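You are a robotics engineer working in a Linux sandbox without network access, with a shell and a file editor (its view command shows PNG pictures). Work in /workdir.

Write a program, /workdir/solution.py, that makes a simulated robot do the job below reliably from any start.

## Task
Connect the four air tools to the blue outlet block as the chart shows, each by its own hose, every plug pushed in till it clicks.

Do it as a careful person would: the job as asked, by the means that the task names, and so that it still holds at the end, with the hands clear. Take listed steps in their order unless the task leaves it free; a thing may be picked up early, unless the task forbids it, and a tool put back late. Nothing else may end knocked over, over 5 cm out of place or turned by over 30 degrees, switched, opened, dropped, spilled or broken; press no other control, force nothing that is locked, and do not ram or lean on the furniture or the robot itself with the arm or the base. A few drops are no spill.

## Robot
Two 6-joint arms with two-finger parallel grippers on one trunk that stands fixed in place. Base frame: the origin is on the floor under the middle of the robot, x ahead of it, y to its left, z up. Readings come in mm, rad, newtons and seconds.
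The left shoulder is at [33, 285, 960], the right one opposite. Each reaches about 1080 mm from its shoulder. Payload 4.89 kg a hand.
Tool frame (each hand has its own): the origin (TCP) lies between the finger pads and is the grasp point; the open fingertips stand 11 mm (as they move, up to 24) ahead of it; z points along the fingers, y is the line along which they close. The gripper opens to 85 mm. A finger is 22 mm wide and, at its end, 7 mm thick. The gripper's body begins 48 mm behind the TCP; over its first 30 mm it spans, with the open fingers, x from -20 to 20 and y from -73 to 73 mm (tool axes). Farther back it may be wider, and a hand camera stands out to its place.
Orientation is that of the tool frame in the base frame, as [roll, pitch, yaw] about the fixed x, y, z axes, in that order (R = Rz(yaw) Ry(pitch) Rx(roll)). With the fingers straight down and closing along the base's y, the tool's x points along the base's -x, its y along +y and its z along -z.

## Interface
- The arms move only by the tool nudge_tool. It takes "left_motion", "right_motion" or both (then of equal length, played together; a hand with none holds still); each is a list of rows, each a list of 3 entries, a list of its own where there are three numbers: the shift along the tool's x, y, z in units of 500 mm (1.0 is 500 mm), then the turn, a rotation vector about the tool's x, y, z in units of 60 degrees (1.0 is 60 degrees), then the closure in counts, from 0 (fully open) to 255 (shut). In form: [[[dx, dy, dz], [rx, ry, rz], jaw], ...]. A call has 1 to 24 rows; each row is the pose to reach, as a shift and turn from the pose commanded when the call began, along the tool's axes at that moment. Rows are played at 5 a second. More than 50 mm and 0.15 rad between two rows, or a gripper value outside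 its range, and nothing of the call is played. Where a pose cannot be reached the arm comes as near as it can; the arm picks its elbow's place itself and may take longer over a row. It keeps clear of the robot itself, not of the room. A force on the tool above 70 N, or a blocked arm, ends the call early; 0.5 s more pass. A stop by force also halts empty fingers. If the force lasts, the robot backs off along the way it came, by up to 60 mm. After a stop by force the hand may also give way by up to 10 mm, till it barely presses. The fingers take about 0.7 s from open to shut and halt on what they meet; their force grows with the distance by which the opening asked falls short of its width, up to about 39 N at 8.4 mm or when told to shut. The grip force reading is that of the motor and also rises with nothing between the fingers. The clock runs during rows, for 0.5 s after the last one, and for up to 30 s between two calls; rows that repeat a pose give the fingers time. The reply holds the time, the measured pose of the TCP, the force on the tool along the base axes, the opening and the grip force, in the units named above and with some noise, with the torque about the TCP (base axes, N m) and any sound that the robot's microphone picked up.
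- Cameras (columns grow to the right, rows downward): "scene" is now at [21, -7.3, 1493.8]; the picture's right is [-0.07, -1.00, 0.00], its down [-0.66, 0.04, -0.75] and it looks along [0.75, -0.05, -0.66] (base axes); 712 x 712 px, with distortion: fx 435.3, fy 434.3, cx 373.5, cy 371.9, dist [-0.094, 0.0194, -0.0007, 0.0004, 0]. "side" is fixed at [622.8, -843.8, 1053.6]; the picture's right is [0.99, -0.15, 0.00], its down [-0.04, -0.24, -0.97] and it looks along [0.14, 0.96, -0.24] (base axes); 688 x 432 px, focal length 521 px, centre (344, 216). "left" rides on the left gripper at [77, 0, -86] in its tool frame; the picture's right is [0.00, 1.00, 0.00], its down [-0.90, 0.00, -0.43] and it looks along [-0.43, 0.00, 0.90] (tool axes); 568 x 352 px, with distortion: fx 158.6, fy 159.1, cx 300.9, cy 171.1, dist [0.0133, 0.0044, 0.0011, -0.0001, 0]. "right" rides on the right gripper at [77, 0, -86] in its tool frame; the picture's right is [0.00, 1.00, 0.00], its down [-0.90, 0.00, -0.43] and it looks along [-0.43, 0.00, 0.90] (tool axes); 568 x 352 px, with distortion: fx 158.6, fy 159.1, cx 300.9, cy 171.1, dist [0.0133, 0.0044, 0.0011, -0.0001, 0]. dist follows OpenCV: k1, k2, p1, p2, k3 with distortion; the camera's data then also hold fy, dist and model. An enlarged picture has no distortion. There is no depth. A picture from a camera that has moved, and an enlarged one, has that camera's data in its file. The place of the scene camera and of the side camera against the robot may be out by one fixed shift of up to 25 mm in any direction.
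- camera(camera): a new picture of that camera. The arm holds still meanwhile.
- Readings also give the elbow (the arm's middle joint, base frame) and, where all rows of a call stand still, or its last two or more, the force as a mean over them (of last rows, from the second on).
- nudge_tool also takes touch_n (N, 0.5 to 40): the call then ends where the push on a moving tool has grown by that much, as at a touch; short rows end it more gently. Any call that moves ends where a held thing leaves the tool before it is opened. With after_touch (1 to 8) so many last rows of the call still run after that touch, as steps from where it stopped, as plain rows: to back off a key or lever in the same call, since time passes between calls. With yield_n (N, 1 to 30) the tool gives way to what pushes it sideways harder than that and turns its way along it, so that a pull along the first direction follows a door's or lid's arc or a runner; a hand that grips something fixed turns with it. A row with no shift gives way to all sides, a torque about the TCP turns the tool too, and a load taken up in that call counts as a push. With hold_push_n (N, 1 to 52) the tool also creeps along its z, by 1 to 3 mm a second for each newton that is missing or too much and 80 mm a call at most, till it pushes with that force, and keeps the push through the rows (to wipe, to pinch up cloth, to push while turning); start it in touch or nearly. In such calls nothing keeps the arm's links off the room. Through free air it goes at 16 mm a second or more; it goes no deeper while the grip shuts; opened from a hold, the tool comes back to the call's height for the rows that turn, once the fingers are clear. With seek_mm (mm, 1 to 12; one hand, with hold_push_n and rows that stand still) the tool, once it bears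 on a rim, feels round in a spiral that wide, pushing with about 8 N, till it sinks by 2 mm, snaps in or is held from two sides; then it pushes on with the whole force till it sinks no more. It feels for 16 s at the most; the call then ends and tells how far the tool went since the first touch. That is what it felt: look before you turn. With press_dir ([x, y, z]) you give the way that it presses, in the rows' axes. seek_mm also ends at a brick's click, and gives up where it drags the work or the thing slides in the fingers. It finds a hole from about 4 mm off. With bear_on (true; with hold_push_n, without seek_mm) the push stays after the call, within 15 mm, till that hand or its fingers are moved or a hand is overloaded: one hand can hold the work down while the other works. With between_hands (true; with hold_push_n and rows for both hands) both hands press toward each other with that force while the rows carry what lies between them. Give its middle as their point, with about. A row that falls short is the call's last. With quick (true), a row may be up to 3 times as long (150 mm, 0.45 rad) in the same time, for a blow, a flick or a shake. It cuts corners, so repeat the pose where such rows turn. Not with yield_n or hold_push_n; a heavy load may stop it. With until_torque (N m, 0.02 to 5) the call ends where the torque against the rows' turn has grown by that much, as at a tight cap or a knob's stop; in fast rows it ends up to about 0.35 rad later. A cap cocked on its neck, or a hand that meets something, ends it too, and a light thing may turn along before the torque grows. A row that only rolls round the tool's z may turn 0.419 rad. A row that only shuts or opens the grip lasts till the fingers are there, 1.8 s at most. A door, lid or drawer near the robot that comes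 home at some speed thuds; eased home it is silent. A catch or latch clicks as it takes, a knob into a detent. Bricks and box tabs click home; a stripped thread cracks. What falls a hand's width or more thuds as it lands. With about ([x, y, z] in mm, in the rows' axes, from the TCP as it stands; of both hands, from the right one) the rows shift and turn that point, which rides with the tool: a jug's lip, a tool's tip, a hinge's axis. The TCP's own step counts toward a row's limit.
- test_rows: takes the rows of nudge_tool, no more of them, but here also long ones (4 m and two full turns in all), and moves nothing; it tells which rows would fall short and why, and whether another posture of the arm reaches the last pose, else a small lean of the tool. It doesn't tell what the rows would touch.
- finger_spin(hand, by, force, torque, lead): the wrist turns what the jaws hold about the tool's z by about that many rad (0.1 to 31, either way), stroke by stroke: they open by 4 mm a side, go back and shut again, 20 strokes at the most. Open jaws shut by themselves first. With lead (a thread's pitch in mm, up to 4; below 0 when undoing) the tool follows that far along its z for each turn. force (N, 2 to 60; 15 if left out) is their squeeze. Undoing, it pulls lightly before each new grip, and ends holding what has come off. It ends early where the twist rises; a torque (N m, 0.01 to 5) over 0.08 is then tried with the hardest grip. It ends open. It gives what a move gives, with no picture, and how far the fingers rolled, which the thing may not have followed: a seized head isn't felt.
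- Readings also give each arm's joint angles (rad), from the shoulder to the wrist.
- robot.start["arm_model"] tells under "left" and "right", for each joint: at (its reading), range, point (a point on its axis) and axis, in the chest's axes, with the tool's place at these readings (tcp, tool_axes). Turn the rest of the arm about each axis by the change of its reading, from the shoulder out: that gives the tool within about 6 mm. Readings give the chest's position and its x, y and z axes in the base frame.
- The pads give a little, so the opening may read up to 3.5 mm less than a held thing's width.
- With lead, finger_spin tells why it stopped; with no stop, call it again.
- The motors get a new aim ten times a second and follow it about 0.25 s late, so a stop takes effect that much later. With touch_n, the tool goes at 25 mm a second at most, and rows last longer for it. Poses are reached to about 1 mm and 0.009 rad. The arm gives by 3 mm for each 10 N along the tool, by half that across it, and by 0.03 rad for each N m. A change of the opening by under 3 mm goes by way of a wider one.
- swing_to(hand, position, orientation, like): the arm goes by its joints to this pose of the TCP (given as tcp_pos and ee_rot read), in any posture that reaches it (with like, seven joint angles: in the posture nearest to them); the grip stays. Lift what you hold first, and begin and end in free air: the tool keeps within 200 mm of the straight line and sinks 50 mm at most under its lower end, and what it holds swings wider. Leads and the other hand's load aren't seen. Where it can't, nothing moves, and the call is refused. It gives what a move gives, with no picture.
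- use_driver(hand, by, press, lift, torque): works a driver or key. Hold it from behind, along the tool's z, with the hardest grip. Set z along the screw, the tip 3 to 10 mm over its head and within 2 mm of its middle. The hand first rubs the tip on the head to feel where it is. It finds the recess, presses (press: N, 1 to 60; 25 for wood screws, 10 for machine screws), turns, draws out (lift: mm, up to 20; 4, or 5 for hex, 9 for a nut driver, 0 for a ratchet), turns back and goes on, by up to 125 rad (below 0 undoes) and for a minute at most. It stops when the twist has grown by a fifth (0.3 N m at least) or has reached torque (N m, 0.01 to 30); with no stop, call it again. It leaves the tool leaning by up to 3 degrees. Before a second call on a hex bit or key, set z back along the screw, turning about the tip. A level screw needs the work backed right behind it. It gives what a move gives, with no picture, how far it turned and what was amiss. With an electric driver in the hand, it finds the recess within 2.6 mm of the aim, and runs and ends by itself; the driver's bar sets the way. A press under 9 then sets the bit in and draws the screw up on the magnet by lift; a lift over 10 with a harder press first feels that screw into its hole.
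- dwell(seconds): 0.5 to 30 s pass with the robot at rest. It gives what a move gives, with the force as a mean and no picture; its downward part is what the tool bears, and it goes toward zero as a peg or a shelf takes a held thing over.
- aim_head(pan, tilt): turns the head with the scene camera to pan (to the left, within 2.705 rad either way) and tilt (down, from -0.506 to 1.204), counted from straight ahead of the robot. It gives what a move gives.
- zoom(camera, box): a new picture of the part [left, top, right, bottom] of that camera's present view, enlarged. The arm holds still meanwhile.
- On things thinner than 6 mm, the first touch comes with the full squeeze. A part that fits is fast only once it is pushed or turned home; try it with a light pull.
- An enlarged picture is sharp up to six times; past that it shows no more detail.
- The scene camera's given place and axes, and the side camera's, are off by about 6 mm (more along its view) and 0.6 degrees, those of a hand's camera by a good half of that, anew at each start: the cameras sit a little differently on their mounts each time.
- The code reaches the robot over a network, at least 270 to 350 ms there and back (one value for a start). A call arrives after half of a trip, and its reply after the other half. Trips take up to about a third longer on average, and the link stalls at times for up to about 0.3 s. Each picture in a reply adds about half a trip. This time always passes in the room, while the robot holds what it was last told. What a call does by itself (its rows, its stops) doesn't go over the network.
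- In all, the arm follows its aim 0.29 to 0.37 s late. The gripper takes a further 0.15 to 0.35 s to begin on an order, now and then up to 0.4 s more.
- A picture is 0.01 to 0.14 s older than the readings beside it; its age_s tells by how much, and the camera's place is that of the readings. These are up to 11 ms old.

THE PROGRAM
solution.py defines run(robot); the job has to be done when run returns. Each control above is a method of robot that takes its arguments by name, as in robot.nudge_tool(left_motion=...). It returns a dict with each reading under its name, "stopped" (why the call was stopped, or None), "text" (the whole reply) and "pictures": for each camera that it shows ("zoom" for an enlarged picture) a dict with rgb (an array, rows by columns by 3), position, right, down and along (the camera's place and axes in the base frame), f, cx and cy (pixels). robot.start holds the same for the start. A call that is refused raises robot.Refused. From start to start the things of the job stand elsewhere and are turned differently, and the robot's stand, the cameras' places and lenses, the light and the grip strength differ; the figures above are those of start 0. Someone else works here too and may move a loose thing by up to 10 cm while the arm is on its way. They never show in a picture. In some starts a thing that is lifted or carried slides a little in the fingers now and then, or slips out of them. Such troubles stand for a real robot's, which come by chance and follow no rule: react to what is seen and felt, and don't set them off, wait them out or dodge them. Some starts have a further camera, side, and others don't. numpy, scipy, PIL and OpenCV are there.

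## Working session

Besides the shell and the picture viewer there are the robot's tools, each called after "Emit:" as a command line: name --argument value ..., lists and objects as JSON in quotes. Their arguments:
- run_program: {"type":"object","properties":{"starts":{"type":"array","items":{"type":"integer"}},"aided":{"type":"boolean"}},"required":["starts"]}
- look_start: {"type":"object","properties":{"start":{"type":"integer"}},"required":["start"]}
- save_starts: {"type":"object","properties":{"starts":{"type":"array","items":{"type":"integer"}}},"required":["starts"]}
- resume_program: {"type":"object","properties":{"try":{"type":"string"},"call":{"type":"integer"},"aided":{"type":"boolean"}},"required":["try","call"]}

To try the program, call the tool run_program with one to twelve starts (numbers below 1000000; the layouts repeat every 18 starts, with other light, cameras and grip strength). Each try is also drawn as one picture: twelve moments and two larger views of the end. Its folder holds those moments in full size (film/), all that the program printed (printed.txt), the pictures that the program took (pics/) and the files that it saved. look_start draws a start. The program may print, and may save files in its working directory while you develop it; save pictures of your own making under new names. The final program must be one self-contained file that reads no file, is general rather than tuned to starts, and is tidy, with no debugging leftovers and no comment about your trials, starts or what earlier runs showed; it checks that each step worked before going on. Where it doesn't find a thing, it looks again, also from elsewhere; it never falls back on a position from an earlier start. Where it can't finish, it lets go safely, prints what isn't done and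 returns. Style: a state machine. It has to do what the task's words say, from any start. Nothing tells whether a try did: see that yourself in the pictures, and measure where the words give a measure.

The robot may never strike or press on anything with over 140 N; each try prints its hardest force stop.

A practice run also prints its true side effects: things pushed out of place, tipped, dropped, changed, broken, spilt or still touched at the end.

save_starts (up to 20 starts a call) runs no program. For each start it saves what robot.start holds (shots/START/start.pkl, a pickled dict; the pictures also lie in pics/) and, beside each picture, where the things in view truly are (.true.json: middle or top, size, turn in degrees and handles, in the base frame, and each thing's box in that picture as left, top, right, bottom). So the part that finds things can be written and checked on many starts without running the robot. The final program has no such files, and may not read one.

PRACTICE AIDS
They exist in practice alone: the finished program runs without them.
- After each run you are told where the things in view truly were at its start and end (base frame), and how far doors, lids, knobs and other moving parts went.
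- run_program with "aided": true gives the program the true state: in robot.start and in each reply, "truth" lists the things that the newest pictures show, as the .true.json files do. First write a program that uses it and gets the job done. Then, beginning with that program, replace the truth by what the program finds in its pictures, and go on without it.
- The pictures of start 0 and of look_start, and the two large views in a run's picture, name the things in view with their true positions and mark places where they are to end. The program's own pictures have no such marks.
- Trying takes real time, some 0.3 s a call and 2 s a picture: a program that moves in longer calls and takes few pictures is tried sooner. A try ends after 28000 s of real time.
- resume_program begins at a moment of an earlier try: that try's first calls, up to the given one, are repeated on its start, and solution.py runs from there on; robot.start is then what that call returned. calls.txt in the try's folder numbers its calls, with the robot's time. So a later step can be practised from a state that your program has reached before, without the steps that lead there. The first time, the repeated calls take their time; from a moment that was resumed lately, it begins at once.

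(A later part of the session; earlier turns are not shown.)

```bash
cd /workdir; cat src/10_head.py src/55_plan.py
```

```text
"""Connect four air tools to the outlet block, each by its own hose, as the chart shows.

The program is a state machine (class Job).  It finds the row of couplers, reads the
chart and the labels, and calibrates the hand cameras on the couplers' holes.  Then it
repeats: survey the hoses, pick one plug, carry it, push it in till it snaps, try it
with a light pull.  A plug that the fingers cannot get at is first drawn to a free place.

Lengths are in mm, angles in rad, forces in N, all in the base frame unless said otherwise.
"""
import functools
import itertools
import math
from collections import Counter
from dataclasses import dataclass, replace

import cv2
import numpy as np
from scipy.optimize import least_squares, linear_sum_assignment
from scipy.spatial import cKDTree
from scipy.spatial.transform import Rotation

UP = np.array([0.0, 0.0, 1.0])
SIDE = {"left": 1, "right": -1}
HUE = {"red": 1.0, "yellow": 56.0, "green": 141.0, "blue": 225.0}
VIVID = {"red": 0.42, "yellow": 0.5, "green": 0.32, "blue": 0.43}
BRASS_HUE = 42.0

# The row of couplers: their places along it, from left to right, and their size.
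COUPLER_OFFSETS = np.array([225.5, 160.5, 75.0, 25.0, -25.0, -75.0, -160.5, -225.5])
OUTLETS, TOOLS = [2, 3, 4, 5], [0, 1, 6, 7]
COUPLER_HEIGHT, HOLE_WIDTH = 44.0, 8.0
# The part of the bench that things may lie on: how far it goes before the holes, and to either side.
BENCH_FRONT, BENCH_SIDE = 235.0, 430.0

# A hose and its plugs.  A plug's centre is where its coloured boot meets its hexagon.
HOSE_LENGTH, HOSE_RADIUS = 440.0, 3.0
PLUG_RADIUS, NOSE_AHEAD, SHOULDER_AHEAD = 7.0, 22.0, 12.0
CONE_BEHIND, BOOT_BEHIND = 13.0, 21.0
TRACE_STEP = 8.0
# How far a hose's free plug can lie from the spot before the coupler that it is in.
TAUT_CHORD = 405.0

# The gripper: its openings, and its half widths (the gap aside) at some heights over the tips.
TIP_AHEAD = 24.0
FULL_GAP, WIDE_GAP, PLUG_GAP, HOSE_GAP = 85.0, 30.0, 21.0, 14.0
PROFILE_HEIGHT = [0.0, 7.0, 8.0, 38.0, 44.0, 50.0, 82.0]
PROFILE_X = [11.0, 11.0, 11.0, 11.0, 16.0, 17.0, 21.0]
PROFILE_Y = [7.0, 7.0, 13.5, 13.5, 26.5, 35.0, 61.0]
# Grips on a plug, the best first: how far behind its centre, the hand's lean (degrees), and how far
# the fingertips stay short of the bench.  Only the firm ones will do for pushing it in.
FIRM_GRIPS = [(7, 0, 0), (7, 15, 0), (7, -15, 0), (12, 0, 0), (7, 0, 3.5), (12, 15, 0), (12, -15, 0), (12, 0, 3.5)]
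LIGHT_GRIPS = [(behind, lean, short) for lean, short in ((0, 0), (15, 0), (-15, 0), (0, 3.5), (0, 7), (22, 0), (-22, 0),
                                                        (15, 3.5), (-15, 3.5), (30, 0), (-30, 0))
               for behind in (0, 7, 14, -7)]

# The arms: a wrist's links, the longest useful stretch of upper arm and forearm, and N per mm of give.
WRIST_BEHIND, WRIST_ASIDE, WRIST_LINK = 242.0, 134.0, 100.0
STRETCH, ROLL_LIMIT, STIFFNESS = 796.0, 2.85, 3.3
TILTS = np.radians([0.0, 6.0, 12.0])

# Heights over the bench for a carried plug and an empty hand; a nose's distance from its hole before the push.
CARRY_HEIGHT, TRAVEL_HEIGHT, STAND_OFF = 72.0, 125.0, 14.0
# The pull at which a hose counts as caught; it is well below what draws a plug out of its coupler.
SNAG_PULL = 6.0
# The measure of hooking (see Planner.hooking) from which on a plug is first drawn out from under the other hoses.
TRAPPED = 1.1


def heading_vector(yaw, pitch=0.0):
    """Unit vectors of these headings and rises."""
    yaw, pitch = np.broadcast_arrays(yaw, pitch)
    return np.stack([np.cos(yaw) * np.cos(pitch), np.sin(yaw) * np.cos(pitch), np.sin(pitch)], -1)


def corners(*spans):
    """The corners of a box, as one array for each coordinate."""
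    return np.array(list(itertools.product(*spans)), float).T


def unit(vector):
    return vector / (np.linalg.norm(vector, axis=-1, keepdims=True) + 1e-12)


def wrap(angle, middle=0.0):
    """The same angle, within half a turn of middle."""
    return (angle - middle + math.pi) % (2 * math.pi) - math.pi + middle


# ---------------------------------------------------------------------------------------
# Poses and grips
# ---------------------------------------------------------------------------------------

@dataclass
class Pose:
    """A place of the TCP.  The hand faces along yaw, its camera behind; its tips are tilted ahead and lean left."""

    tcp: np.ndarray
    yaw: float = 0.0
    tilt: float = 0.0
    lean: float = 0.0

    def axes(self):
        """The tool's x, y and z axes, as rows."""
        return Rotation.from_euler("ZXY", [self.yaw, self.lean, math.pi - self.tilt]).as_matrix().T

    @property
    def angles(self):
        return np.array([self.yaw, self.tilt, self.lean])

    def shifted(self, shift):
        return replace(self, tcp=self.tcp + shift)

    def at_height(self, z):
        return self.shifted((z - self.tcp[2]) * UP)

    def backed(self, distance):
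        return self.shifted(-distance * self.axes[2])

    def toward(self, other, part):
        return Pose(self.tcp + part * (other.tcp - self.tcp), *(self.angles + part * (other.angles - self.angles)))


@dataclass
class Hold:
    """How a plug or hose sits in a hand: its place in the tool frame, and the tilt at which it is level."""

    hand: str
    place: np.ndarray
    tilt: float

    @classmethod
    def deepest(cls, hand, radius, ahead=0.0, tilt=0.0, lean=0.0):
        """The hold in which the shut fingers just reach what a thing of this radius lies on."""
        depth = TIP_AHEAD - (radius - (radius + PROFILE_Y[0]) * abs(math.sin(lean))) / math.cos(lean)
        offset = [ahead + depth * math.sin(tilt), 0.0, -depth * math.cos(tilt) - PROFILE_X[0] * math.sin(tilt)]
        return cls(hand, Pose(np.zeros(3), 0.0, tilt).axes @ offset, tilt)

    def pose_for(self, point, yaw, pitch=0.0, lean=0.0):
        """The hand's pose that has the held thing at this point."""
        pose = Pose(point, wrap(yaw, -0.25 * SIDE[self.hand]), self.tilt + pitch, lean)
        return pose.shifted(-self.place @ pose.axes)

    def plug_at(self, pose):
        return Plug(pose.tcp + self.place @ pose.axes, pose.yaw, pose.tilt - self.tilt)


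@dataclass
class Task:
    """A grip, come to with the fingers open by gap, for the sake of a hose's first plug and its coupler.

    A firm grip takes the plug to the coupler, a light one to a free place.  With a path, the hose is drawn along that.
    """

    hose: Hose
    coupler: int
    hold: Hold
    grip: Pose
    gap: float
    firm: bool = False
    path: list = None

    @property
    def on_plug(self):
        return self.gap > HOSE_GAP

    @property
    def in_mouth(self):
        """Whether the plug's nose is in the coupler already."""
        return self.hose.seats[0] is not None


def balls(points, radius):
    return np.column_stack([points, np.full(len(points), radius)])


def hose_balls(hose, skip=range(0)):
    """A hose and its plugs as balls (x, y, z, radius), but for some numbers along its line."""
    line = np.repeat(hose.line, 2, axis=0)
    line = (line[1:] + line[:-1]) / 2
    parts = [balls(line[[k // 2 not in skip for k in range(len(line))]], HOSE_RADIUS)]
    parts += [balls(plug.points(), PLUG_RADIUS + 0.5)
              for plug, index in zip(hose.plugs, (0, len(hose.line) - 1)) if plug.seen and index not in skip]
    return np.vstack(parts)


def clearance(pose, gap, obstacles):
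    """The room between these balls and a gripper that comes along its fingers to this pose."""
    local, radius = (obstacles[:, :3] - pose.tcp) @ pose.axes.T, obstacles[:, 3]
    height = TIP_AHEAD - local[:, 2]
    x = np.abs(local[:, 0]) - np.interp(height, PROFILE_HEIGHT, PROFILE_X)
    y = np.abs(local[:, 1]) - np.interp(height, PROFILE_HEIGHT, PROFILE_Y) - gap / 2
    return (np.maximum(np.hypot(np.maximum(x, 0), np.maximum(y, 0)), -height) - radius).min(initial=100.0)


def within(obstacles, point, distance):
    return obstacles[np.linalg.norm(obstacles[:, :2] - point[:2], axis=1) < distance]


def settled(plug, bench):
    """The plug; level and on the bench, if the pictures say so as nearly as they can."""
    if plug.centre[2] < bench + PLUG_RADIUS + 4:
        return replace(plug, centre=np.r_[plug.centre[:2], bench + PLUG_RADIUS], pitch=0.0)
    return plug


def dragged(line, shifts):
    """For each shift of a line's last point, where the line then lies (seen from above).  Its last part is stiff."""
    points = np.repeat(line[None, :, :2], len(shifts), axis=0)
    stiff = max(len(line) - 11, 0)
    for _ in range(12):
        points[:, stiff:] += shifts[:, None, :2] / 12
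        for k in range(stiff - 1, -1, -1):
            points[:, k] = points[:, k + 1] + math.dist(*line[k:k + 2, :2]) * unit(points[:, k] - points[:, k + 1])
    return points


# ---------------------------------------------------------------------------------------
# Planning
# ---------------------------------------------------------------------------------------

class Planner:
    """Chooses what to do next with the hoses as they were last seen."""

    def __init__(self, row, shoulders, connections, hoses):
        self.row, self.shoulders, self.connections, self.hoses = row, shoulders, connections, hoses
        self.solid = balls(row.solid(), 3.0)

    def reaches(self, hand, pose):
        along = pose.axes[2]
        wrist = pose.tcp - WRIST_BEHIND * along - self.shoulders[hand]
        swing = math.atan2(wrist[1], wrist[0]) + SIDE[hand] * math.asin(WRIST_ASIDE / math.hypot(*wrist[:2]))
        outward = heading_vector(swing)
        link = unit(np.cross(heading_vector(swing + math.pi / 2), along))
        arm = wrist - math.copysign(WRIST_LINK, link @ outward) * link
        return math.hypot(arm @ outward, arm[2]) < STRETCH and abs(pose.yaw - swing) < ROLL_LIMIT

    def others(self, hose):
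        return [other for other in self.hoses if other.colour != hose.colour]

    def rigid(self, hose):
        """What doesn't give way to the fingers: the fixtures, and the plugs in them but for this hose's first."""
        plugs = [plug for other in self.hoses for plug, seat in zip(other.plugs, other.seats)
                 if seat is not None and plug is not hose.plugs[0]]
        return np.vstack([self.solid, *(balls(plug.points() - back * plug.axis, PLUG_RADIUS + 1)
                                        for plug in plugs for back in (0, 16))])

    def limp(self, hose, skip):
        """What does give way: all the hoses, but for a stretch of this one."""
        return np.vstack([hose_balls(hose, skip), *map(hose_balls, self.others(hose))])

    def coupler_for(self, hose):
        """The coupler for a hose's first plug: the one it is in, the one still free, or the one on its side."""
        couplers = self.connections[hose.colour]
        if hose.seats[0] is not None:
            return hose.seats[0]
        if hose.seats[1] is not None:
            return next(k for k in couplers if k != hose.seats[1])
        first, last = self.row.local(hose.line[[0, -1]])[:, 1]
        return couplers[0] if first > last else couplers[1]

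    def hooking(self, hose, places, others):
        """How badly a hose gets hooked round connected ones that it runs under, if its first plug is carried from these places."""
        ahead, left, _ = self.row.local(places).T
        goal, far = self.row.offsets[self.coupler_for(hose)], self.row.local(hose.line[-1])[1]
        legs = [self.row.offsets[seat] for other in others for seat in other.seats if seat is not None]
        trouble = sum(np.interp(abs(goal - leg), [0, 100, 150, 190, 250], [0.0, 0.35, 0.7, 1.3, 1.6])
                      * ((left - leg) * (goal - leg) < 0) * ((left - leg) * (far - leg) < 0) for leg in legs)
        return trouble * np.interp(ahead, [-160, -115], [0.55, 1.0]) * (1.0 if hose.seats[1] is None else 1.2)

    # Getting hold of a plug ------------------------------------------------------------

    def reaching_holds(self, plug, behind, lean=0.0, coupler=None):
        """The holds and poses in which one hand reaches this plug and that coupler, the handiest first."""
        left = plug.centre[1] + self.row.holes[coupler][1] if coupler is not None else plug.centre[1]
        for tilt, hand in itertools.product(TILTS, sorted(SIDE, key=lambda hand: -SIDE[hand] * left)):
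            hold = Hold.deepest(hand, PLUG_RADIUS, behind, tilt, lean)
            poses = [hold.pose_for(plug.centre, plug.yaw, plug.pitch, lean)]
            if coupler is not None:
                poses.append(hold.pose_for(self.row.holes[coupler], self.row.yaw))
            if all(self.reaches(hand, pose) and self.reaches(hand, pose.backed(70)) for pose in poses):
                yield hold, poses[0]

    def plug_task(self, hose, plug, rigid, limp, kinds=(True, False)):
        """The best task in which the fingers get at a hose's first plug, lying like this among these things; or None."""
        coupler = self.coupler_for(hose)
        rigid, limp = within(rigid, plug.centre, 130), within(limp, plug.centre, 90)
        for firm in kinds:
            for behind, lean, short in FIRM_GRIPS if firm else LIGHT_GRIPS:
                lean = math.radians(lean)
                upright = Hold.deepest("left", PLUG_RADIUS, behind, 0.0, lean).pose_for(plug.centre, plug.yaw, plug.pitch, lean)
                if clearance(upright.backed(short), PLUG_GAP, limp) > 0.5:
                    for hold, grip in self.reaching_holds(plug, behind, lean, coupler if firm else None):
                        if clearance(grip, PLUG_GAP, rigid) > 1:
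                            return Task(hose, coupler, hold, grip, PLUG_GAP, firm)
                        break
        return None

    def taking_task(self, hose):
        """The task that takes a hose's first plug where it lies, or pushes it home if it is in its coupler; or None."""
        plug = hose.plugs[0]
        if hose.seats[0] is not None:
            holds = self.reaching_holds(replace(plug, yaw=self.row.yaw, pitch=0.0), FIRM_GRIPS[0][0])
            return next((Task(hose, hose.seats[0], hold, grip, WIDE_GAP, True) for hold, grip in holds), None)
        if not plug.seen or abs(plug.pitch) > 0.6:
            return None
        return self.plug_task(hose, settled(plug, self.row.bench), self.rigid(hose), self.limp(hose, range(20)))

    def way_out(self, task, grip, z):
        """The poses that draw a gripped plug out from under other things and bring it to z, in front of the couplers."""
        heading, way, rigid = heading_vector(grip.yaw), [grip], self.rigid(task.hose)
        cover = np.vstack([rigid, self.limp(task.hose, range(20))])
        cover = cKDTree(cover[cover[:, 2] > task.hold.plug_at(grip).centre[2] + 4, :2])
        for _ in range(6):
            nose = task.hold.plug_at(way[-1]).points()[4:] + 7 * heading
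            back = way[-1].shifted(-8 * heading)
            if cover.query(nose[:, :2])[0].min() > 9 or clearance(back, 2 * PLUG_RADIUS, rigid) < 2:
                break
            way.append(back)
        lifted = way[-1].backed(max(z - grip.tcp[2], 10.0))
        ahead = max(self.row.local(task.hold.plug_at(lifted).centre)[0] + 50, 0.0) * self.row.axes[0]
        return [*(pose.shifted(1.5 * UP) for pose in way[1:]), lifted, lifted.shifted(-ahead).at_height(z)]

    # Making room -------------------------------------------------------------------------

    def freedom(self, hose, places):
        """How good these places are for a hose's first plug to lie at."""
        limp = self.limp(hose, range(len(hose.line) - 25))
        to_limp, to_rigid = (cKDTree(things[:, :2]).query(places[:, :2])[0] for things in (limp, self.rigid(hose)))
        return (1.5 * np.minimum(to_limp, 35) + 0.7 * np.minimum(to_rigid, 60) - np.maximum(self.row.local(places)[:, 0] + 20, 0)
                + np.interp(self.row.inset(places), [-500, 40, 70, 100], [-1300, 40, 70, 80]))

    def tether(self, hose, index, points):
        """How much hose is to spare when its point of this number is at these points and its far plug stays."""
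        far = max(len(hose.line) - 6, 0)
        return 0.92 * TRACE_STEP * (far - index) - np.linalg.norm(points - hose.line[far], axis=-1)

    def laying_path(self, task, start):
        """The poses that lay a task's plug, carried at this pose, at a free place nearby where it can be gripped well."""
        row, hose, hold = self.row, task.hose, task.hold
        seated, held = hose.seats[1] is not None, hold.plug_at(start).centre
        places = row.point(*corners(np.arange(-170, -29, 10), np.arange(-380, 381, 10)), PLUG_RADIUS)
        ways = unit((places - (hose.line[-20:][0] if seated else hose.line[-1])) * [1, 1, 0])
        spare = self.tether(hose, 0, places)
        merit = (self.freedom(hose, places) - 0.2 * np.linalg.norm((places - held)[:, :2], axis=1)
                 - 0.1 * np.abs(spare) - 1000 * (seated & (spare < 0)))
        rigid, limp, choices = self.rigid(hose), self.limp(hose, range(len(hose.line) - 25)), []
        for index in np.argsort(-merit)[:60]:
            plug = Plug(places[index], math.atan2(ways[index, 1], ways[index, 0]))
            spot = hold.pose_for(plug.centre, plug.yaw)
            if self.reaches(hold.hand, spot) and clearance(spot, PLUG_GAP + 4, rigid) > 1:
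                choices.append([spot.at_height(start.tcp[2]), spot])
                if self.plug_task(hose, plug, rigid, limp, (True,)):
                    return choices[-1]
        spot = hold.pose_for(row.point(-90, row.local(held)[1], PLUG_RADIUS), row.yaw)
        return choices[0] if choices else [spot.at_height(start.tcp[2]), spot]

    def hose_grips(self, hose):
        """Where the fingers get at a hose, from its first plug on: the number along its line, and the task's grip."""
        rigid, coupler, index = self.rigid(hose), self.coupler_for(hose), 4
        while index < len(hose.line) - (12 if hose.seats[1] is not None else 5):
            way = unit(hose.line[index - 1] - hose.line[index + 1])
            point = hose.line[index] - UP * np.clip(hose.line[index, 2] - self.row.bench - HOSE_RADIUS, 0, 3)
            limp = self.limp(hose, range(index - 6, index + 7))
            hands = sorted(SIDE, key=lambda hand: -SIDE[hand] * point[1])
            for hand, turn in itertools.product(hands, (0.0, math.pi)):
                hold = Hold.deepest(hand, HOSE_RADIUS)
                grip = hold.pose_for(point, math.atan2(way[1], way[0]) + turn)
                if (abs(way[2]) < 0.45 and self.row.inset(point) > 5 and self.reaches(hand, grip.backed(30))
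                        and clearance(grip, HOSE_GAP, limp) > 1.5 and clearance(grip, HOSE_GAP, rigid) > 2):
                    yield index, Task(hose, coupler, hold, grip, HOSE_GAP)
                    index += 1 + index // 4
                    break
            index += 1
        if hose.seats[1] is None and (task := self.taking_task(hose.from_end(1))):
            yield len(hose.line) - 1, replace(task, hose=hose, coupler=coupler, firm=False)

    def drawings(self, index, task):
        """Some good ways to draw a hose, gripped at this number, low over the bench to free its plug: (merit, task)."""
        row, hose, grip = self.row, task.hose, task.grip
        shifts = corners(*[np.arange(-210, 211, 15)] * 2, (0,)).T
        lines = dragged(hose.line[:index + 1], shifts)
        places = np.column_stack([lines[:, 0], np.full(len(lines), row.bench + PLUG_RADIUS)])
        lengths = np.linalg.norm(shifts, axis=1)
        pushed = unit(shifts) @ unit(hose.line[index - 2] - hose.line[index])
        spare = self.tether(hose, index, hose.line[index] + shifts)
        others = self.limp(hose, range(len(hose.line)))
        swept = grip.tcp[:2] + shifts[:, None, :2] * np.linspace(0, 1, 16)[:, None]
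        met = cKDTree(others[others[:, 2] > row.bench + 16, :2]).query(swept)[0] < 16
        hooked = np.maximum(*(self.hooking(hose, at, self.others(hose)) for at in (places, hose.line[index])))
        merit = (self.freedom(hose, places) - 80 * hooked - 0.2 * lengths - 0.05 * TRACE_STEP * min(index, 30)
                 - 0.5 * np.where(met.any(1), lengths * (1 - met.argmax(1) / 16), 0.0))
        if hose.seats[1] is None:
            merit -= np.maximum(55 - row.inset(hose.line[-1] + shifts), 0)
        else:
            merit -= 0.2 * np.maximum(spare - self.tether(hose, index, hose.line[index]), 0)
        useful = ((np.linalg.norm((places - hose.line[0])[:, :2], axis=1) > 28) & ((pushed < 0.1) | (index < 10))
                  & (row.inset(grip.tcp + shifts) > 50) & ((spare > 0) | (hose.seats[1] is None))
                  & (row.local(grip.tcp + shifts)[:, 0] < max(row.local(grip.tcp)[0], -20) + 1))
        rigid, limp = within(self.rigid(hose), grip.tcp, 350), self.limp(hose, range(max(index, 20)))
        for k in np.flatnonzero(useful)[np.argsort(-merit[useful])[:10]]:
            crest = others[cKDTree(swept[k]).query(others[:, :2])[0] < 18, 2].max(initial=row.bench + 10)
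            path = [grip.shifted(part * shifts[k]).at_height(max(crest + 8 + TIP_AHEAD, grip.tcp[2] + 5))
                    for part in np.linspace(0, 1, 6)]
            spot = path[-1].at_height(row.bench + TIP_AHEAD)
            if (self.reaches(task.hold.hand, path[-1].backed(20)) and clearance(spot, WIDE_GAP, rigid) > 1
                    and all(clearance(pose, task.gap, rigid) > 1 for pose in path)):
                way = lines[k, 0] - lines[k, 2]
                after = self.plug_task(hose, Plug(places[k], math.atan2(way[1], way[0])), self.rigid(hose), limp)
                yield (merit[k] + (40 + 25 * after.firm if after and hooked[k] < TRAPPED else 0),
                       replace(task, path=[path[0], path[-1], spot]))

    def drawing_task(self, hose, spurned):
        """A task that draws a hose till its first plug lies free, passing over so many better ones; or None."""
        choices = [max(self.drawings(index, task), key=lambda choice: choice[0], default=None)
                   for index, task in self.hose_grips(hose)]
        choices = sorted(filter(None, choices), key=lambda choice: -choice[0])
        return choices[spurned % len(choices)][1] if choices else None

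    # The order of the work ---------------------------------------------------------------

    def foreseen(self, hose):
        """Roughly how a hose will lie once its first plug is connected."""
        row, coupler, far = self.row, self.coupler_for(hose), hose.plugs[1]
        near = row.point(-SHOULDER_AHEAD, row.offsets[coupler], COUPLER_HEIGHT)
        if hose.seats[1] is None:
            slack = TAUT_CHORD - math.dist(far.centre[:2], row.point(-60, row.offsets[coupler], 0)[:2])
            outward = unit((hose.line[-1] - hose.line[-20:][0]) * [1, 1, 0])
            far = replace(far, centre=far.centre + min(slack, 0.42 * slack) * outward)
        bulges, t = np.arange(0, 400, 10)[:, None, None] * row.axes[0], np.linspace(0, 1, 60)[:, None]
        bends = near - bulges, (near if hose.seats[1] is None else far.centre) - bulges
        lines = (1 - t) ** 3 * near + 3 * (1 - t) * t * ((1 - t) * bends[0] + t * bends[1]) + t ** 3 * far.centre
        line = lines[np.abs(np.linalg.norm(np.diff(lines, axis=1), axis=2).sum(1) - HOSE_LENGTH - 30).argmin()]
        far = replace(far, yaw=math.atan2(*(line[-1] - line[-2])[1::-1]))
        return Hose(hose.colour, line, [Plug(near, row.yaw), far], [coupler, hose.seats[1]])

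    def hindrance(self, hose, other):
        """How much trouble another hose makes when a hose's first plug is to be connected."""
        apart = np.linalg.norm((other.line - hose.line[0])[:, :2], axis=1).min()
        return np.interp(apart, [10, 50], [1.0, 0.0]) + self.hooking(hose, hose.line[0], [other])

    def upset(self, hose, other):
        """How risky it is to lift a hose's first plug with regard to another hose that may lie on top of it."""
        apart, nearest = cKDTree(hose.line[:, :2]).query(other.line[:, :2])
        loose = [plug.centre for plug, seat in zip(other.plugs, other.seats) if seat is None]
        if not loose or not np.any((apart < 7) & (other.line[:, 2] > hose.line[nearest, 2] + 2)):
            return 0.0
        return len(loose) * np.interp(self.row.inset(np.array(loose)).min(), [45, 110], [0.9, 0.1])

    def outlook(self, ends):
        """For each of these loose ends, the least trouble that the rest of the job makes if it is connected first."""
        @functools.cache
        def lying(coupler, done):
            """The hose that belongs to this coupler, that end first, once those of its couplers are done."""
            hose = ends[coupler]
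            if not done:
                return hose
            if coupler not in done:
                return self.foreseen(hose.from_end(1)).from_end(1)
            return self.foreseen(lying(coupler, done - {coupler}))

        @functools.cache
        def own_trouble(coupler, done):
            hose, inset = lying(coupler, done), self.row.inset(lying(coupler, done | {coupler}).line).min()
            trouble = np.interp(inset, [-10, 30], [0.4, 0.0])
            if done:
                task = self.plug_task(hose, settled(hose.plugs[0], self.row.bench), self.solid, self.solid[:0])
                trouble += 0.6 if task is None else 0.3 * (not task.firm)
            return trouble

        @functools.cache
        def pair_trouble(coupler, done, other, other_done):
            pair = lying(coupler, done), lying(other, other_done)
            return self.hindrance(*pair) + (0.0 if done or other_done else self.upset(*pair))

        @functools.cache
        def trouble(coupler, done):
            def of(k):
                return done.intersection(self.connections[ends[k].colour])

            rest = [k for k in loose if k not in done and k != coupler]
            others = {ends[k].colour: k for k in ends if ends[k].colour != ends[coupler].colour}.values()
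            waiting = [self.row.inset(lying(k, of(k)).line[0]) for k in rest]
            return (own_trouble(coupler, of(coupler)) + np.interp(waiting, [10, 25, 50], [2.0, 0.3, 0.0]).sum()
                    + sum(pair_trouble(coupler, of(coupler), k, of(k)) for k in others)
                    + 0.95 * min((trouble(k, done | {coupler}) for k in rest), default=0.0))

        loose = [k for k in ends if ends[k].seats[0] is None]
        return {k: trouble(k, frozenset()) for k in loose}

    def next_task(self, clicked, efforts, failures):
        """The best task, or None.  Each coupler's plug has had so many tasks, and so many failures where it lies now."""
        ends = {self.coupler_for(hose): hose for whole in self.hoses for hose in (whole, whole.from_end(1))}
        tasks = {k: self.taking_task(hose) for k, hose in ends.items() if k not in clicked}
        for task in tasks.values():
            if task and task.in_mouth:
                return task
        ready = {k: task for k, task in tasks.items()
                 if task and failures[k] < 2 and self.hooking(ends[k], ends[k].line[0], self.others(ends[k])) < TRAPPED}
        costs = {k: cost + 0.4 * max(efforts[k] - 2, 0) + (0.2 * (not ready[k].firm) if k in ready else 0.6)
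                 for k, cost in self.outlook(ends).items()}
        for k in sorted(costs, key=costs.get):
            if task := ready.get(k) or self.drawing_task(ends[k], efforts[k] // 3) or tasks[k]:
                return task
        return None
```

```bash
cd /workdir; cat src/60_body.py
```

```text
# ---------------------------------------------------------------------------------------
# Arms and cameras
# ---------------------------------------------------------------------------------------

class Body:
    """The robot's arms and cameras, driven by poses in the base frame."""

    def __init__(self, robot):
        self.robot = robot
        self.reading = start = robot.start
        self.sounds = ""
        self.wide = {name: View.of(picture) for name, picture in start["pictures"].items()}
        self.mount = {name: np.zeros(6) for name in self.wide}
        self.gap_asked = dict.fromkeys(SIDE, FULL_GAP)
        self.aim = {hand: Pose(np.zeros(3)) for hand in SIDE}
        self.aim_axes, self.lens, self.shoulders = {}, {}, {}
        for hand in SIDE:
            self.take_over(hand)
            tcp, axes = self.measured(hand)
            self.lens[hand] = (axes @ (self.wide[hand].origin - tcp), self.wide[hand].axes @ axes.T)
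            self.shoulders[hand] = (np.array(start["chest position"])
                                    + np.array(start["arm_model"][hand]["point"][0]) @ start["chest axes"])

    def call(self, name, **arguments):
        reply = getattr(self.robot, name)(**arguments)
        if "left_tcp_pos" in reply:
            self.reading = reply
        self.sounds += str(reply.get("heard") or "")
        return reply

    def measured(self, hand):
        """The TCP and the tool's axes (rows) as last read."""
        axes = Rotation.from_euler("xyz", self.reading[hand + "_ee_rot"]).as_matrix().T
        return np.array(self.reading[hand + "_tcp_pos"], float), axes

    def pose(self, hand):
        tcp, axes = self.measured(hand)
        yaw = wrap(math.atan2(axes[1, 1], axes[1, 0]) - math.pi / 2, self.aim[hand].yaw)
        return Pose(tcp, yaw, math.asin(axes[2] @ heading_vector(yaw)), math.asin(axes[1, 2]))

    def take_over(self, hand):
        """Count further moves from where the hand is measured to be."""
        self.aim[hand], self.aim_axes[hand] = self.pose(hand), self.measured(hand)[1]

    def force(self, hand):
        return np.array(self.reading.get(hand + "_mean force", self.reading[hand + "_force"]), float)

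    def gap(self, hand):
        return float(self.reading[hand + "_finger_gap"])

    def move(self, paths, step=45.0, wait=0, rest=0, gaps=None, **options):
        """Wait some rows, move the hands through lists of poses, rest some rows.  False if stopped early."""
        self.gap_asked.update(gaps or {})
        plans = {}
        for hand, path in paths.items():
            last = self.aim[hand]
            plans[hand] = [last] * wait
            for goal in path:
                angle = math.dist(goal.angles, last.angles)
                count = max(1, math.ceil(max(math.dist(goal.tcp, last.tcp) / step, angle / 0.13)))
                plans[hand] += [last.toward(goal, (k + 1) / count) for k in range(count)]
                last = goal
        total = max(map(len, plans.values())) + rest
        for first in range(0, total, 24):
            motions = {}
            for hand, plan in plans.items():
                poses = [plan[min(k, len(plan) - 1)] for k in range(first, min(total, first + 24))]
                motions[hand + "_motion"] = [self.row_for(hand, pose) for pose in poses]
                self.aim[hand], self.aim_axes[hand] = poses[-1], poses[-1].axes
            if self.call("nudge_tool", **motions, **options)["stopped"]:
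                for hand in paths:
                    self.take_over(hand)
                return False
        return True

    def row_for(self, hand, pose):
        axes = self.aim_axes[hand]
        shift = axes @ (pose.tcp - self.aim[hand].tcp) / 500
        turn = Rotation.from_matrix(axes @ pose.axes.T).as_rotvec() / math.radians(60)
        closure = np.interp(self.gap_asked[hand], [0, 13.3, 27, 35, FULL_GAP], [255, 215, 175, 150, 0])
        return [shift.tolist(), turn.tolist(), round(closure)]

    def settle(self, hand, goal):
        """Go to a pose nearby, taking out what earlier moves have left undone.  True if there."""
        for _ in range(3):
            tcp, axes = self.measured(hand)
            if math.dist(tcp, goal.tcp) < 1.2 and np.abs(axes - goal.axes).max() < 0.02:
                break
            self.take_over(hand)
            self.move({hand: [goal]}, step=6.0, rest=1)
        return math.dist(self.measured(hand)[0], goal.tcp) < 2.5

    def push_along(self, hand, way, tare):
        """How hard the hand pushes along a way; below 0 if it pulls."""
        return (tare - self.force(hand)) @ way

    def ease(self, hand, way, tare, limit):
        """Draw the hand back along a way, by a few small steps at most, till its push is under limit.  True if it is."""
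        for _ in range(5):
            excess = self.push_along(hand, way, tare) - limit
            if excess < 0:
                return True
            self.move({hand: [self.aim[hand].shifted(-way * (excess + 1.8) / STIFFNESS)]}, step=1.5, rest=2)
        return self.push_along(hand, way, tare) < limit

    def camera_pose(self, hand, eye, yaw, tilt):
        """The pose that has the hand's camera at this point."""
        pose = Pose(eye, yaw, tilt)
        return pose.shifted(-self.lens[hand][0] @ pose.axes)

    def look(self, camera):
        self.wide[camera] = View.of(self.call("camera", camera=camera)["pictures"][camera])
        return self.wide[camera].remounted(self.mount[camera])

    def zoom(self, camera, box):
        """An enlarged picture of at least this box, as far as the camera's field goes."""
        size = self.wide[camera].size
        box = np.clip(np.reshape(box, (2, 2)), 0, size)
        half = size * np.clip(((box[1] - box[0]) / size).max(), 1 / 6, 0.98) / 2
        middle = np.clip(box.mean(0), half, size - half)
        reply = self.call("zoom", camera=camera, box=[round(v) for v in (*(middle - half), *(middle + half))])
        return View.of(reply["pictures"]["zoom"]).remounted(self.mount[camera])

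    def zoom_on(self, camera, points):
        """An enlarged picture that holds these points."""
        view = self.wide[camera]
        if camera in SIDE:
            (tcp, axes), (offset, lens_axes) = self.measured(camera), self.lens[camera]
            view = replace(view, origin=tcp + offset @ axes, axes=lens_axes @ axes)
        pixels = view.remounted(self.mount[camera]).project(np.reshape(points, (-1, 3)))
        return self.zoom(camera, [pixels.min(0), pixels.max(0)])

    def zoom_round(self, camera, point, reach):
        return self.zoom_on(camera, point + corners(*[(-reach, reach)] * 2, (0,)).T)
```

```bash
cd /workdir; cat src/70_job.py
```

```text
# ---------------------------------------------------------------------------------------
# The job
# ---------------------------------------------------------------------------------------

class Job:
    """The state machine.  Each state is a method that returns the next state, or None at the end."""

    MOST_TASKS = 45

    # Where a camera looks at the couplers from: how far to its side it aims, the hand's yaw and tilt,
    # the camera's distance and rise (degrees), and half the width that it takes in.
    CALIBRATION_VIEWS = [(130, 0, 35, 270, 38, 150), (170, 45, 20, 200, 50, 90),
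                         (170, 0, 0, 180, 60, 110), (170, -45, 20, 200, 50, 90)]
    # Where a camera looks at the hoses from, in the row's frame, and the hand's tilt (degrees).
    SURVEY_VIEWS = [(-150, 195, 300, 0), (-330, 300, 260, 25)]
    # How these places change when a look is repeated.
    OTHER_PLACES = [(0, 0, 0), (-30, 45, 30), (20, -20, 70), (-60, 10, 110)]

    def __init__(self, robot):
        self.body = Body(robot)
        self.row = self.connections = self.planner = None
        self.task = self.target = self.tare = None
        self.calibrated, self.views = False, []
        self.clicked, self.seat_gaps = set(), {}
        self.looks, self.efforts, self.failures = Counter(), Counter(), Counter()

    def run(self):
        state = self.find_row
        while state:
            try:
                state = state()
            except self.body.robot.Refused as refusal:
                print("Refused:", refusal)
                state = None if state == self.finish else self.finish

    def again(self, state, most):
        """The same state once more, or the end if it has had that many looks."""
        self.looks[state.__name__] += 1
        return state if self.looks[state.__name__] < most else self.finish

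    # Finding things ----------------------------------------------------------------------

    def find_row(self):
        """Find the outlet block with the head's camera, and from it the row of couplers."""
        body, look = self.body, self.looks["find_row"]
        body.move({hand: [self.parked(hand)] for hand in SIDE})
        if look:
            body.call("aim_head", pan=[0.0, 0.3, -0.3][look % 3], tilt=[0.72, 0.55, 0.9][look // 3])
        for box in block_candidates(body.look("scene")):
            view = body.zoom("scene", box + [-8, -14, 8, 8])
            self.row = row_from_outlets(view)
            if self.row:
                return self.read_chart
        return self.again(self.find_row, 9)

    def read_chart(self):
        """Read the chart and the labels: with the head's camera, and failing that with the hands'."""
        body, row, look = self.body, self.row, self.looks["read_chart"]
        if look >= 2 and not self.calibrated:
            return self.calibrate
        labels = {}
        for group in (TOOLS[:2], OUTLETS, TOOLS[2:]):
            left = row.offsets[group]
            camera = self.viewpoint(look, row.point(-90, left.mean(), 230), 15)
            view = body.zoom_on(camera, row.point(*corners((0, 80), (left.max() + 50, left.min() - 50), (30, 80))))
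            labels.update(dict.fromkeys(group, view))
        camera = self.viewpoint(look, row.point(-220, 120 * (-1) ** look, 260), 50)
        half = 330 + 60 * (look % 2)
        chart = body.zoom_on(camera, row.point(*corners((120, 300), (-half, half), (30, 260))))
        self.connections = read_connections(chart.upright(), labels, row)
        if self.connections is None:
            return self.again(self.read_chart, 6)
        print("Couplers for each hose, counted from the left:", self.connections)
        return self.survey if self.calibrated else self.calibrate

    def viewpoint(self, look, eye, tilt):
        """The head's camera for the first two looks; after that a hand's, brought to this eye point."""
        if look < 2:
            return "scene"
        hand = "left" if eye[1] > 0 else "right"
        self.travel(hand, self.body.camera_pose(hand, eye + 20 * (look - 2) * UP, self.row.yaw, math.radians(tilt)))
        return hand

    def calibrate(self):
        """Fit the row and the hand cameras' mounts to the holes, seen from several sides."""
        body, row = self.body, self.row
        change = self.OTHER_PLACES[self.looks["calibrate"]]
        for left, yaw, tilt, distance, rise, half in self.CALIBRATION_VIEWS:
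            poses = {}
            for hand, side in SIDE.items():
                heading = row.yaw + side * math.radians(yaw)
                eye = (row.point(change[0], side * (left + abs(change[1])), COUPLER_HEIGHT)
                       - distance * heading_vector(heading, -math.radians(rise)))
                poses[hand] = [body.camera_pose(hand, eye, heading, math.radians(tilt))]
            body.move(poses, rest=2)
            for hand, side in SIDE.items():
                box = corners((-15, 15), (side * left - half, side * left + half), (25, 60))
                self.views.append((hand, body.zoom_on(hand, row.point(*box))))
        sightings = match_holes(row, self.views)
        for tolerance in (3.0, 0.8, 0.8):
            if min(sum(sighting[0] == hand for sighting in sightings) for hand in SIDE) < 7:
                return self.again(self.calibrate, 3)
            fitted, mounts, errors = adjust(row, sightings)
            sightings = list(itertools.compress(sightings, errors < tolerance))
        self.row, self.calibrated = fitted, True
        body.mount.update(mounts)
        return self.survey if self.connections else self.read_chart

    def survey(self):
        """Look at all the hoses from four places."""
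        body, row = self.body, self.row
        change = self.OTHER_PLACES[self.looks["survey"] % len(self.OTHER_PLACES)]
        sights = []
        for *place, tilt in self.SURVEY_VIEWS:
            ahead, left, height = np.add(place, change)
            body.move({hand: [body.camera_pose(hand, row.point(ahead, side * left, height), row.yaw, math.radians(tilt))]
                       for hand, side in SIDE.items()}, rest=1, gaps=dict.fromkeys(SIDE, FULL_GAP))
            for hand, side in SIDE.items():
                sights.append(Sight(body.zoom_on(hand, row.point(*corners((-240, 20), (-side * 50, side * 470), (0,))))))
        hoses = [find_hose(sights, row, colour, couplers) for colour, couplers in self.connections.items()]
        self.planner = Planner(row, body.shoulders, self.connections, [hose for hose in hoses if hose])
        return self.choose

    def choose(self):
        """Pick the next task.  Where a hose wasn't seen whole, look from elsewhere first."""
        hoses = self.planner.hoses
        if self.count_seated() == len(COUPLER_OFFSETS) or sum(self.efforts.values()) == self.MOST_TASKS:
            return self.finish
        doubtful = sum(hose.whole for hose in hoses) < len(self.connections)
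        if doubtful and self.looks["survey"] == 0:
            return self.again(self.survey, 5)
        self.task = self.planner.next_task(self.clicked, self.efforts, self.failures)
        if self.task is None:
            return self.again(self.survey, 5)
        self.looks["survey"] = 0
        self.efforts[self.task.coupler] += 1
        return self.approach

    def count_seated(self):
        """How many clicked plugs are seen as deep as when first seen.  Those that have come out are struck off."""
        count = 0
        for hose in self.planner.hoses:
            gaps = {seat: -SHOULDER_AHEAD - self.row.local(plug.centre)[0] for seat, plug in zip(hose.seats, hose.plugs)}
            for coupler in self.clicked.intersection(self.connections[hose.colour]):
                if coupler in gaps and gaps[coupler] < self.seat_gaps.setdefault(coupler, min(gaps[coupler], 1.8)) + 1.2:
                    count += 1
                elif coupler in gaps or hose.whole:
                    self.clicked.remove(coupler)
        return count

    # Handling a plug ---------------------------------------------------------------------

    def approach(self):
        """Hover over the plug or hose, and see that it still lies there."""
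        body, task, row = self.body, self.task, self.row
        hand, colour = task.hold.hand, task.hose.colour
        if not self.travel(hand, task.grip.backed(55), task.gap):
            return self.fail("the hand met something on its way")
        self.target = expected = task.hold.plug_at(task.grip)
        sight = Sight(body.zoom_round(hand, expected.centre, 42))
        if not task.on_plug:
            across = expected.centre + np.outer(np.arange(-3, 4), task.grip.axes[1])
            there = sight.view.sample(sight.share[colour], across).max() > 0.5
            return self.take if there else self.fail("it isn't where it was")
        plug = fit_plug([sight], colour, expected, [3.0, 2.5, 0.5, 0.12, 0.02], row.bench)
        if plug.quality < 0.3 or math.dist(plug.centre, expected.centre) > 6:
            return self.fail("the plug isn't where it was")
        if not task.in_mouth:
            self.target = replace(expected, centre=np.r_[plug.centre[:2], expected.centre[2]], yaw=plug.yaw)
            task.grip = task.hold.pose_for(self.target.centre, plug.yaw, expected.pitch, task.grip.lean)
        return self.take

    def take(self):
        """Go down till the fingertips feel the bench or what lies on it, and close them."""
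        body, task = self.body, self.task
        hand, grip, along = task.hold.hand, task.grip, task.grip.axes[2]
        self.tare = body.force(hand)
        body.take_over(hand)
        body.move({hand: [grip.backed(30), grip.backed(-2.5)]}, step=5.0, touch_n=8.0)
        body.take_over(hand)
        short = ((grip.tcp - body.aim[hand].tcp) @ along + max(body.push_along(hand, along, self.tare), 0.0) / STIFFNESS
                 - (task.gap / 2 - PLUG_RADIUS) * abs(math.tan(grip.lean)))
        if short > (8.0 if task.on_plug else 2.5):
            return self.fail("the fingers landed on something")
        body.move({hand: [grip.backed(short + 0.5 * (short > 3))]}, rest=1)
        body.move({hand: [body.aim[hand]]}, rest=2, gaps={hand: 0.0})
        if not self.holding():
            return self.fail("the fingers didn't close on it alone")
        tcp, axes = body.measured(hand)
        task.hold = replace(task.hold, place=axes @ (self.target.centre + 0.7 * UP - tcp) * [1, 0, 1])
        if task.path or task.in_mouth:
            return self.push if task.in_mouth else self.lay_down
        deep = TIP_AHEAD - task.hold.place[2] > 2.5 or self.efforts[task.coupler] > 2
        return self.carry if task.firm and deep else self.set_aside

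    def holding(self):
        low, high = (11.0, 17.5) if self.task.on_plug else (1.5, 7.5)
        return low < self.body.gap(self.task.hold.hand) < high

    def set_aside(self):
        """Lift a plug that is only lightly held, to lay it where it can be gripped well."""
        task = self.task
        way = self.planner.way_out(task, self.body.aim[task.hold.hand], self.above_hole().tcp[2])
        task.path = [*way, *self.planner.laying_path(task, way[-1])]
        return self.lay_down

    def before_hole(self, distance):
        """The pose that has the held plug's nose this far in front of its hole."""
        centre = self.row.holes[self.task.coupler] - (NOSE_AHEAD + distance) * self.row.axes[0]
        return self.task.hold.pose_for(centre + 0.3 * UP, self.row.yaw)

    def above_hole(self):
        return self.before_hole(STAND_OFF + 4).shifted((CARRY_HEIGHT - COUPLER_HEIGHT) * UP)

    def carry(self):
        """Lift the plug and bring it in front of its coupler."""
        body, task = self.body, self.task
        above, goal = self.above_hole(), self.before_hole(STAND_OFF)
        grip = body.aim[task.hold.hand]
        way_out = self.planner.way_out(task, grip, above.tcp[2])
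        arrived = self.haul([*way_out, above, above.toward(goal, 0.7), goal])
        if not self.holding():
            return self.fail("the plug slipped out")
        if arrived:
            return self.line_up
        self.note_setback("it is caught on something", 2)
        body.move({task.hold.hand: [way_out[-1], way_out[-2]]}, step=20.0)
        self.set_down(grip)
        return self.withdraw

    def haul(self, path):
        """Take what the hand holds along a path; with a hose that is fast at its far end, only till it pulls.  True if there."""
        body, task = self.body, self.task
        if task.hose.seats[1] is None and task.on_plug and not task.path:
            return body.move({task.hold.hand: path}, step=20.0, rest=2)
        body.move({task.hold.hand: [body.aim[task.hold.hand].backed(3)]})
        return body.move({task.hold.hand: path}, step=20.0, rest=2, touch_n=SNAG_PULL)

    def line_up(self):
        """See how the plug sits in the fingers, and set its nose before the hole."""
        body, task = self.body, self.task
        hand = task.hold.hand
        pose = body.pose(hand)
        expected = task.hold.plug_at(pose)
        sight = Sight(body.zoom_round(hand, expected.centre, 32), dim=0.1)
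        plug = fit_plug([sight], task.hose.colour, expected, [2.0, 0.7, 0.3, 0.02, 0.02], self.row.bench)
        if not plug.seen or math.dist(plug.centre, expected.centre) > 5:
            return self.put_back("the plug has shifted in the fingers")
        task.hold = replace(task.hold, place=pose.axes @ ((plug.centre + expected.centre) / 2 - pose.tcp))
        self.tare = body.force(hand)
        return self.push if body.settle(hand, self.before_hole(5)) else self.put_back("the coupler is out of reach")

    def depth(self):
        """How far the nose is in its hole, if the plug hasn't slid in the fingers."""
        return (self.body.measured(self.task.hold.hand)[0] - self.before_hole(0).tcp) @ self.row.axes[0]

    def advance(self, distance, line):
        """Push on by one step along the line through this point, giving way a little sideways.  Returns the push."""
        body, hand, way = self.body, self.task.hold.hand, self.row.axes[0]
        give = 0.25 * (body.force(hand) - self.tare) + 0.6 * (line - body.measured(hand)[0])
        give = np.clip(give - (give @ way) * way, -2.0, 2.0)
        body.move({hand: [body.aim[hand].shifted(distance * way + give)]}, step=3.0, rest=2)
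        return body.push_along(hand, way, self.tare)

    def push(self):
        """Push the plug in till it snaps and meets its stop; if it bears on the rim instead, feel for the hole."""
        body, task = self.body, self.task
        hand, line, body.sounds = task.hold.hand, self.before_hole(0).tcp, ""
        latched = task.in_mouth and task.coupler in self.seat_gaps
        entered, sought, last = task.in_mouth, False, 16.0
        push = self.advance(max(-self.depth(), 2.0), line)
        for _ in range(18):
            if not self.holding():
                return self.fail("the plug slipped out")
            if "snap" in body.sounds:
                last = min(last, self.depth() + 2.5)
            if push > (17.0 if "snap" in body.sounds else 26.0) or self.depth() > last:
                break
            entered = entered or (self.depth() > 3.5 and push < 14)
            if push > 11 and self.depth() < 2 and not entered:
                if sought:
                    break
                body.move({hand: [body.aim[hand]]}, rest=2, hold_push_n=10.0, seek_mm=6.0,
                          press_dir=(body.aim_axes[hand] @ self.row.axes[0]).tolist())
                body.take_over(hand)
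                sought, line = True, body.aim[hand].tcp
            push = self.advance(2.2, line)
        if latched:
            self.seat_gaps[task.coupler] += 0.2
        if latched or "snap" in body.sounds:
            return self.try_pull
        if not entered or (task.in_mouth and self.efforts[task.coupler] % 2 == 0):
            return self.put_back("the plug doesn't go in")
        body.ease(hand, self.row.axes[0], self.tare, 5.0)
        return self.fail("the plug didn't snap in")

    def try_pull(self):
        """Pull lightly on the plug; if it stays in, let it go."""
        body, hand, way = self.body, self.task.hold.hand, self.row.axes[0]
        body.ease(hand, way, self.tare, 5.0)
        held = body.ease(hand, way, self.tare, -1.8)
        if not held or "pop" in body.sounds:
            return self.fail("the plug doesn't hold") if self.depth() > 3 else self.put_back("the plug came out again")
        self.clicked.add(self.task.coupler)
        print(f"The {self.task.hose.colour} hose has clicked into coupler {self.task.coupler}.")
        return self.withdraw

    def put_back(self, why):
        """Draw the held plug back from the coupler, to lay it down and take it afresh."""
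        body, task = self.body, self.task
        self.note_setback(why)
        body.move({task.hold.hand: [self.before_hole(STAND_OFF + 4)]}, step=6.0)
        above = self.above_hole()
        task.path = [above, *self.planner.laying_path(task, above)]
        return self.lay_down

    def lay_down(self):
        """Carry what the hand holds along the task's path, and set it on the bench."""
        body, task = self.body, self.task
        hand, (*way, spot) = task.hold.hand, task.path
        start = body.aim[hand]
        self.failures[task.coupler] = 0
        if not self.haul(way):
            stop = body.aim[hand]
            spot = stop.shifted(10 * unit(start.tcp - stop.tcp)).at_height(spot.tcp[2])
        self.set_down(spot)
        return self.withdraw

    def set_down(self, spot):
        self.body.move({self.task.hold.hand: [spot]}, step=5.0, touch_n=6.0)

    def note_setback(self, why, weight=1):
        print(f"The {self.task.hose.colour} hose: {why}.")
        self.failures[self.task.coupler] += weight

    def fail(self, why):
        self.note_setback(why)
        return self.withdraw

    def withdraw(self):
        """Open the fingers a little and lift the hand clear."""
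        self.let_go(self.task.hold.hand)
        return self.survey

    def finish(self):
        """Take the hands away, and say what is left undone."""
        if self.task:
            self.let_go(self.task.hold.hand)
        self.body.move({hand: [self.parked(hand)] for hand in SIDE}, gaps=dict.fromkeys(SIDE, FULL_GAP))
        if self.planner is None:
            print("Nothing is connected: the couplers or the chart could not be made out.")
        for colour, couplers in (self.connections or {}).items():
            missing = sorted(set(couplers) - self.clicked)
            print(f"The {colour} hose " + (f"is NOT in couplers {missing}." if missing else "is connected."))

    # Moves that several states share -----------------------------------------------------

    def parked(self, hand):
        return Pose(self.body.shoulders[hand] + [500.0, 40.0 * SIDE[hand], 130.0])

    def travel(self, hand, goal, gap=FULL_GAP):
        """Bring an empty hand to a pose from above, while the other one makes room."""
        other = next(name for name in SIDE if name != hand)
        above = goal.at_height(max(goal.tcp[2], self.row.bench + TRAVEL_HEIGHT))
        return self.body.move({hand: [above, goal], other: [self.parked(other)]}, rest=1, gaps={hand: gap})

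    def let_go(self, hand):
        body = self.body
        shut = body.gap_asked[hand] == 0
        lifted = body.aim[hand].backed(30)
        body.move({hand: [lifted, lifted.at_height(max(lifted.tcp[2], self.row.bench + TRAVEL_HEIGHT))]}, step=25.0,
                  wait=5 * shut, gaps={hand: max(self.task.gap, body.gap(hand) + 8) if self.task.on_plug else WIDE_GAP} if shut else None)


def run(robot):
    Job(robot).run()
```

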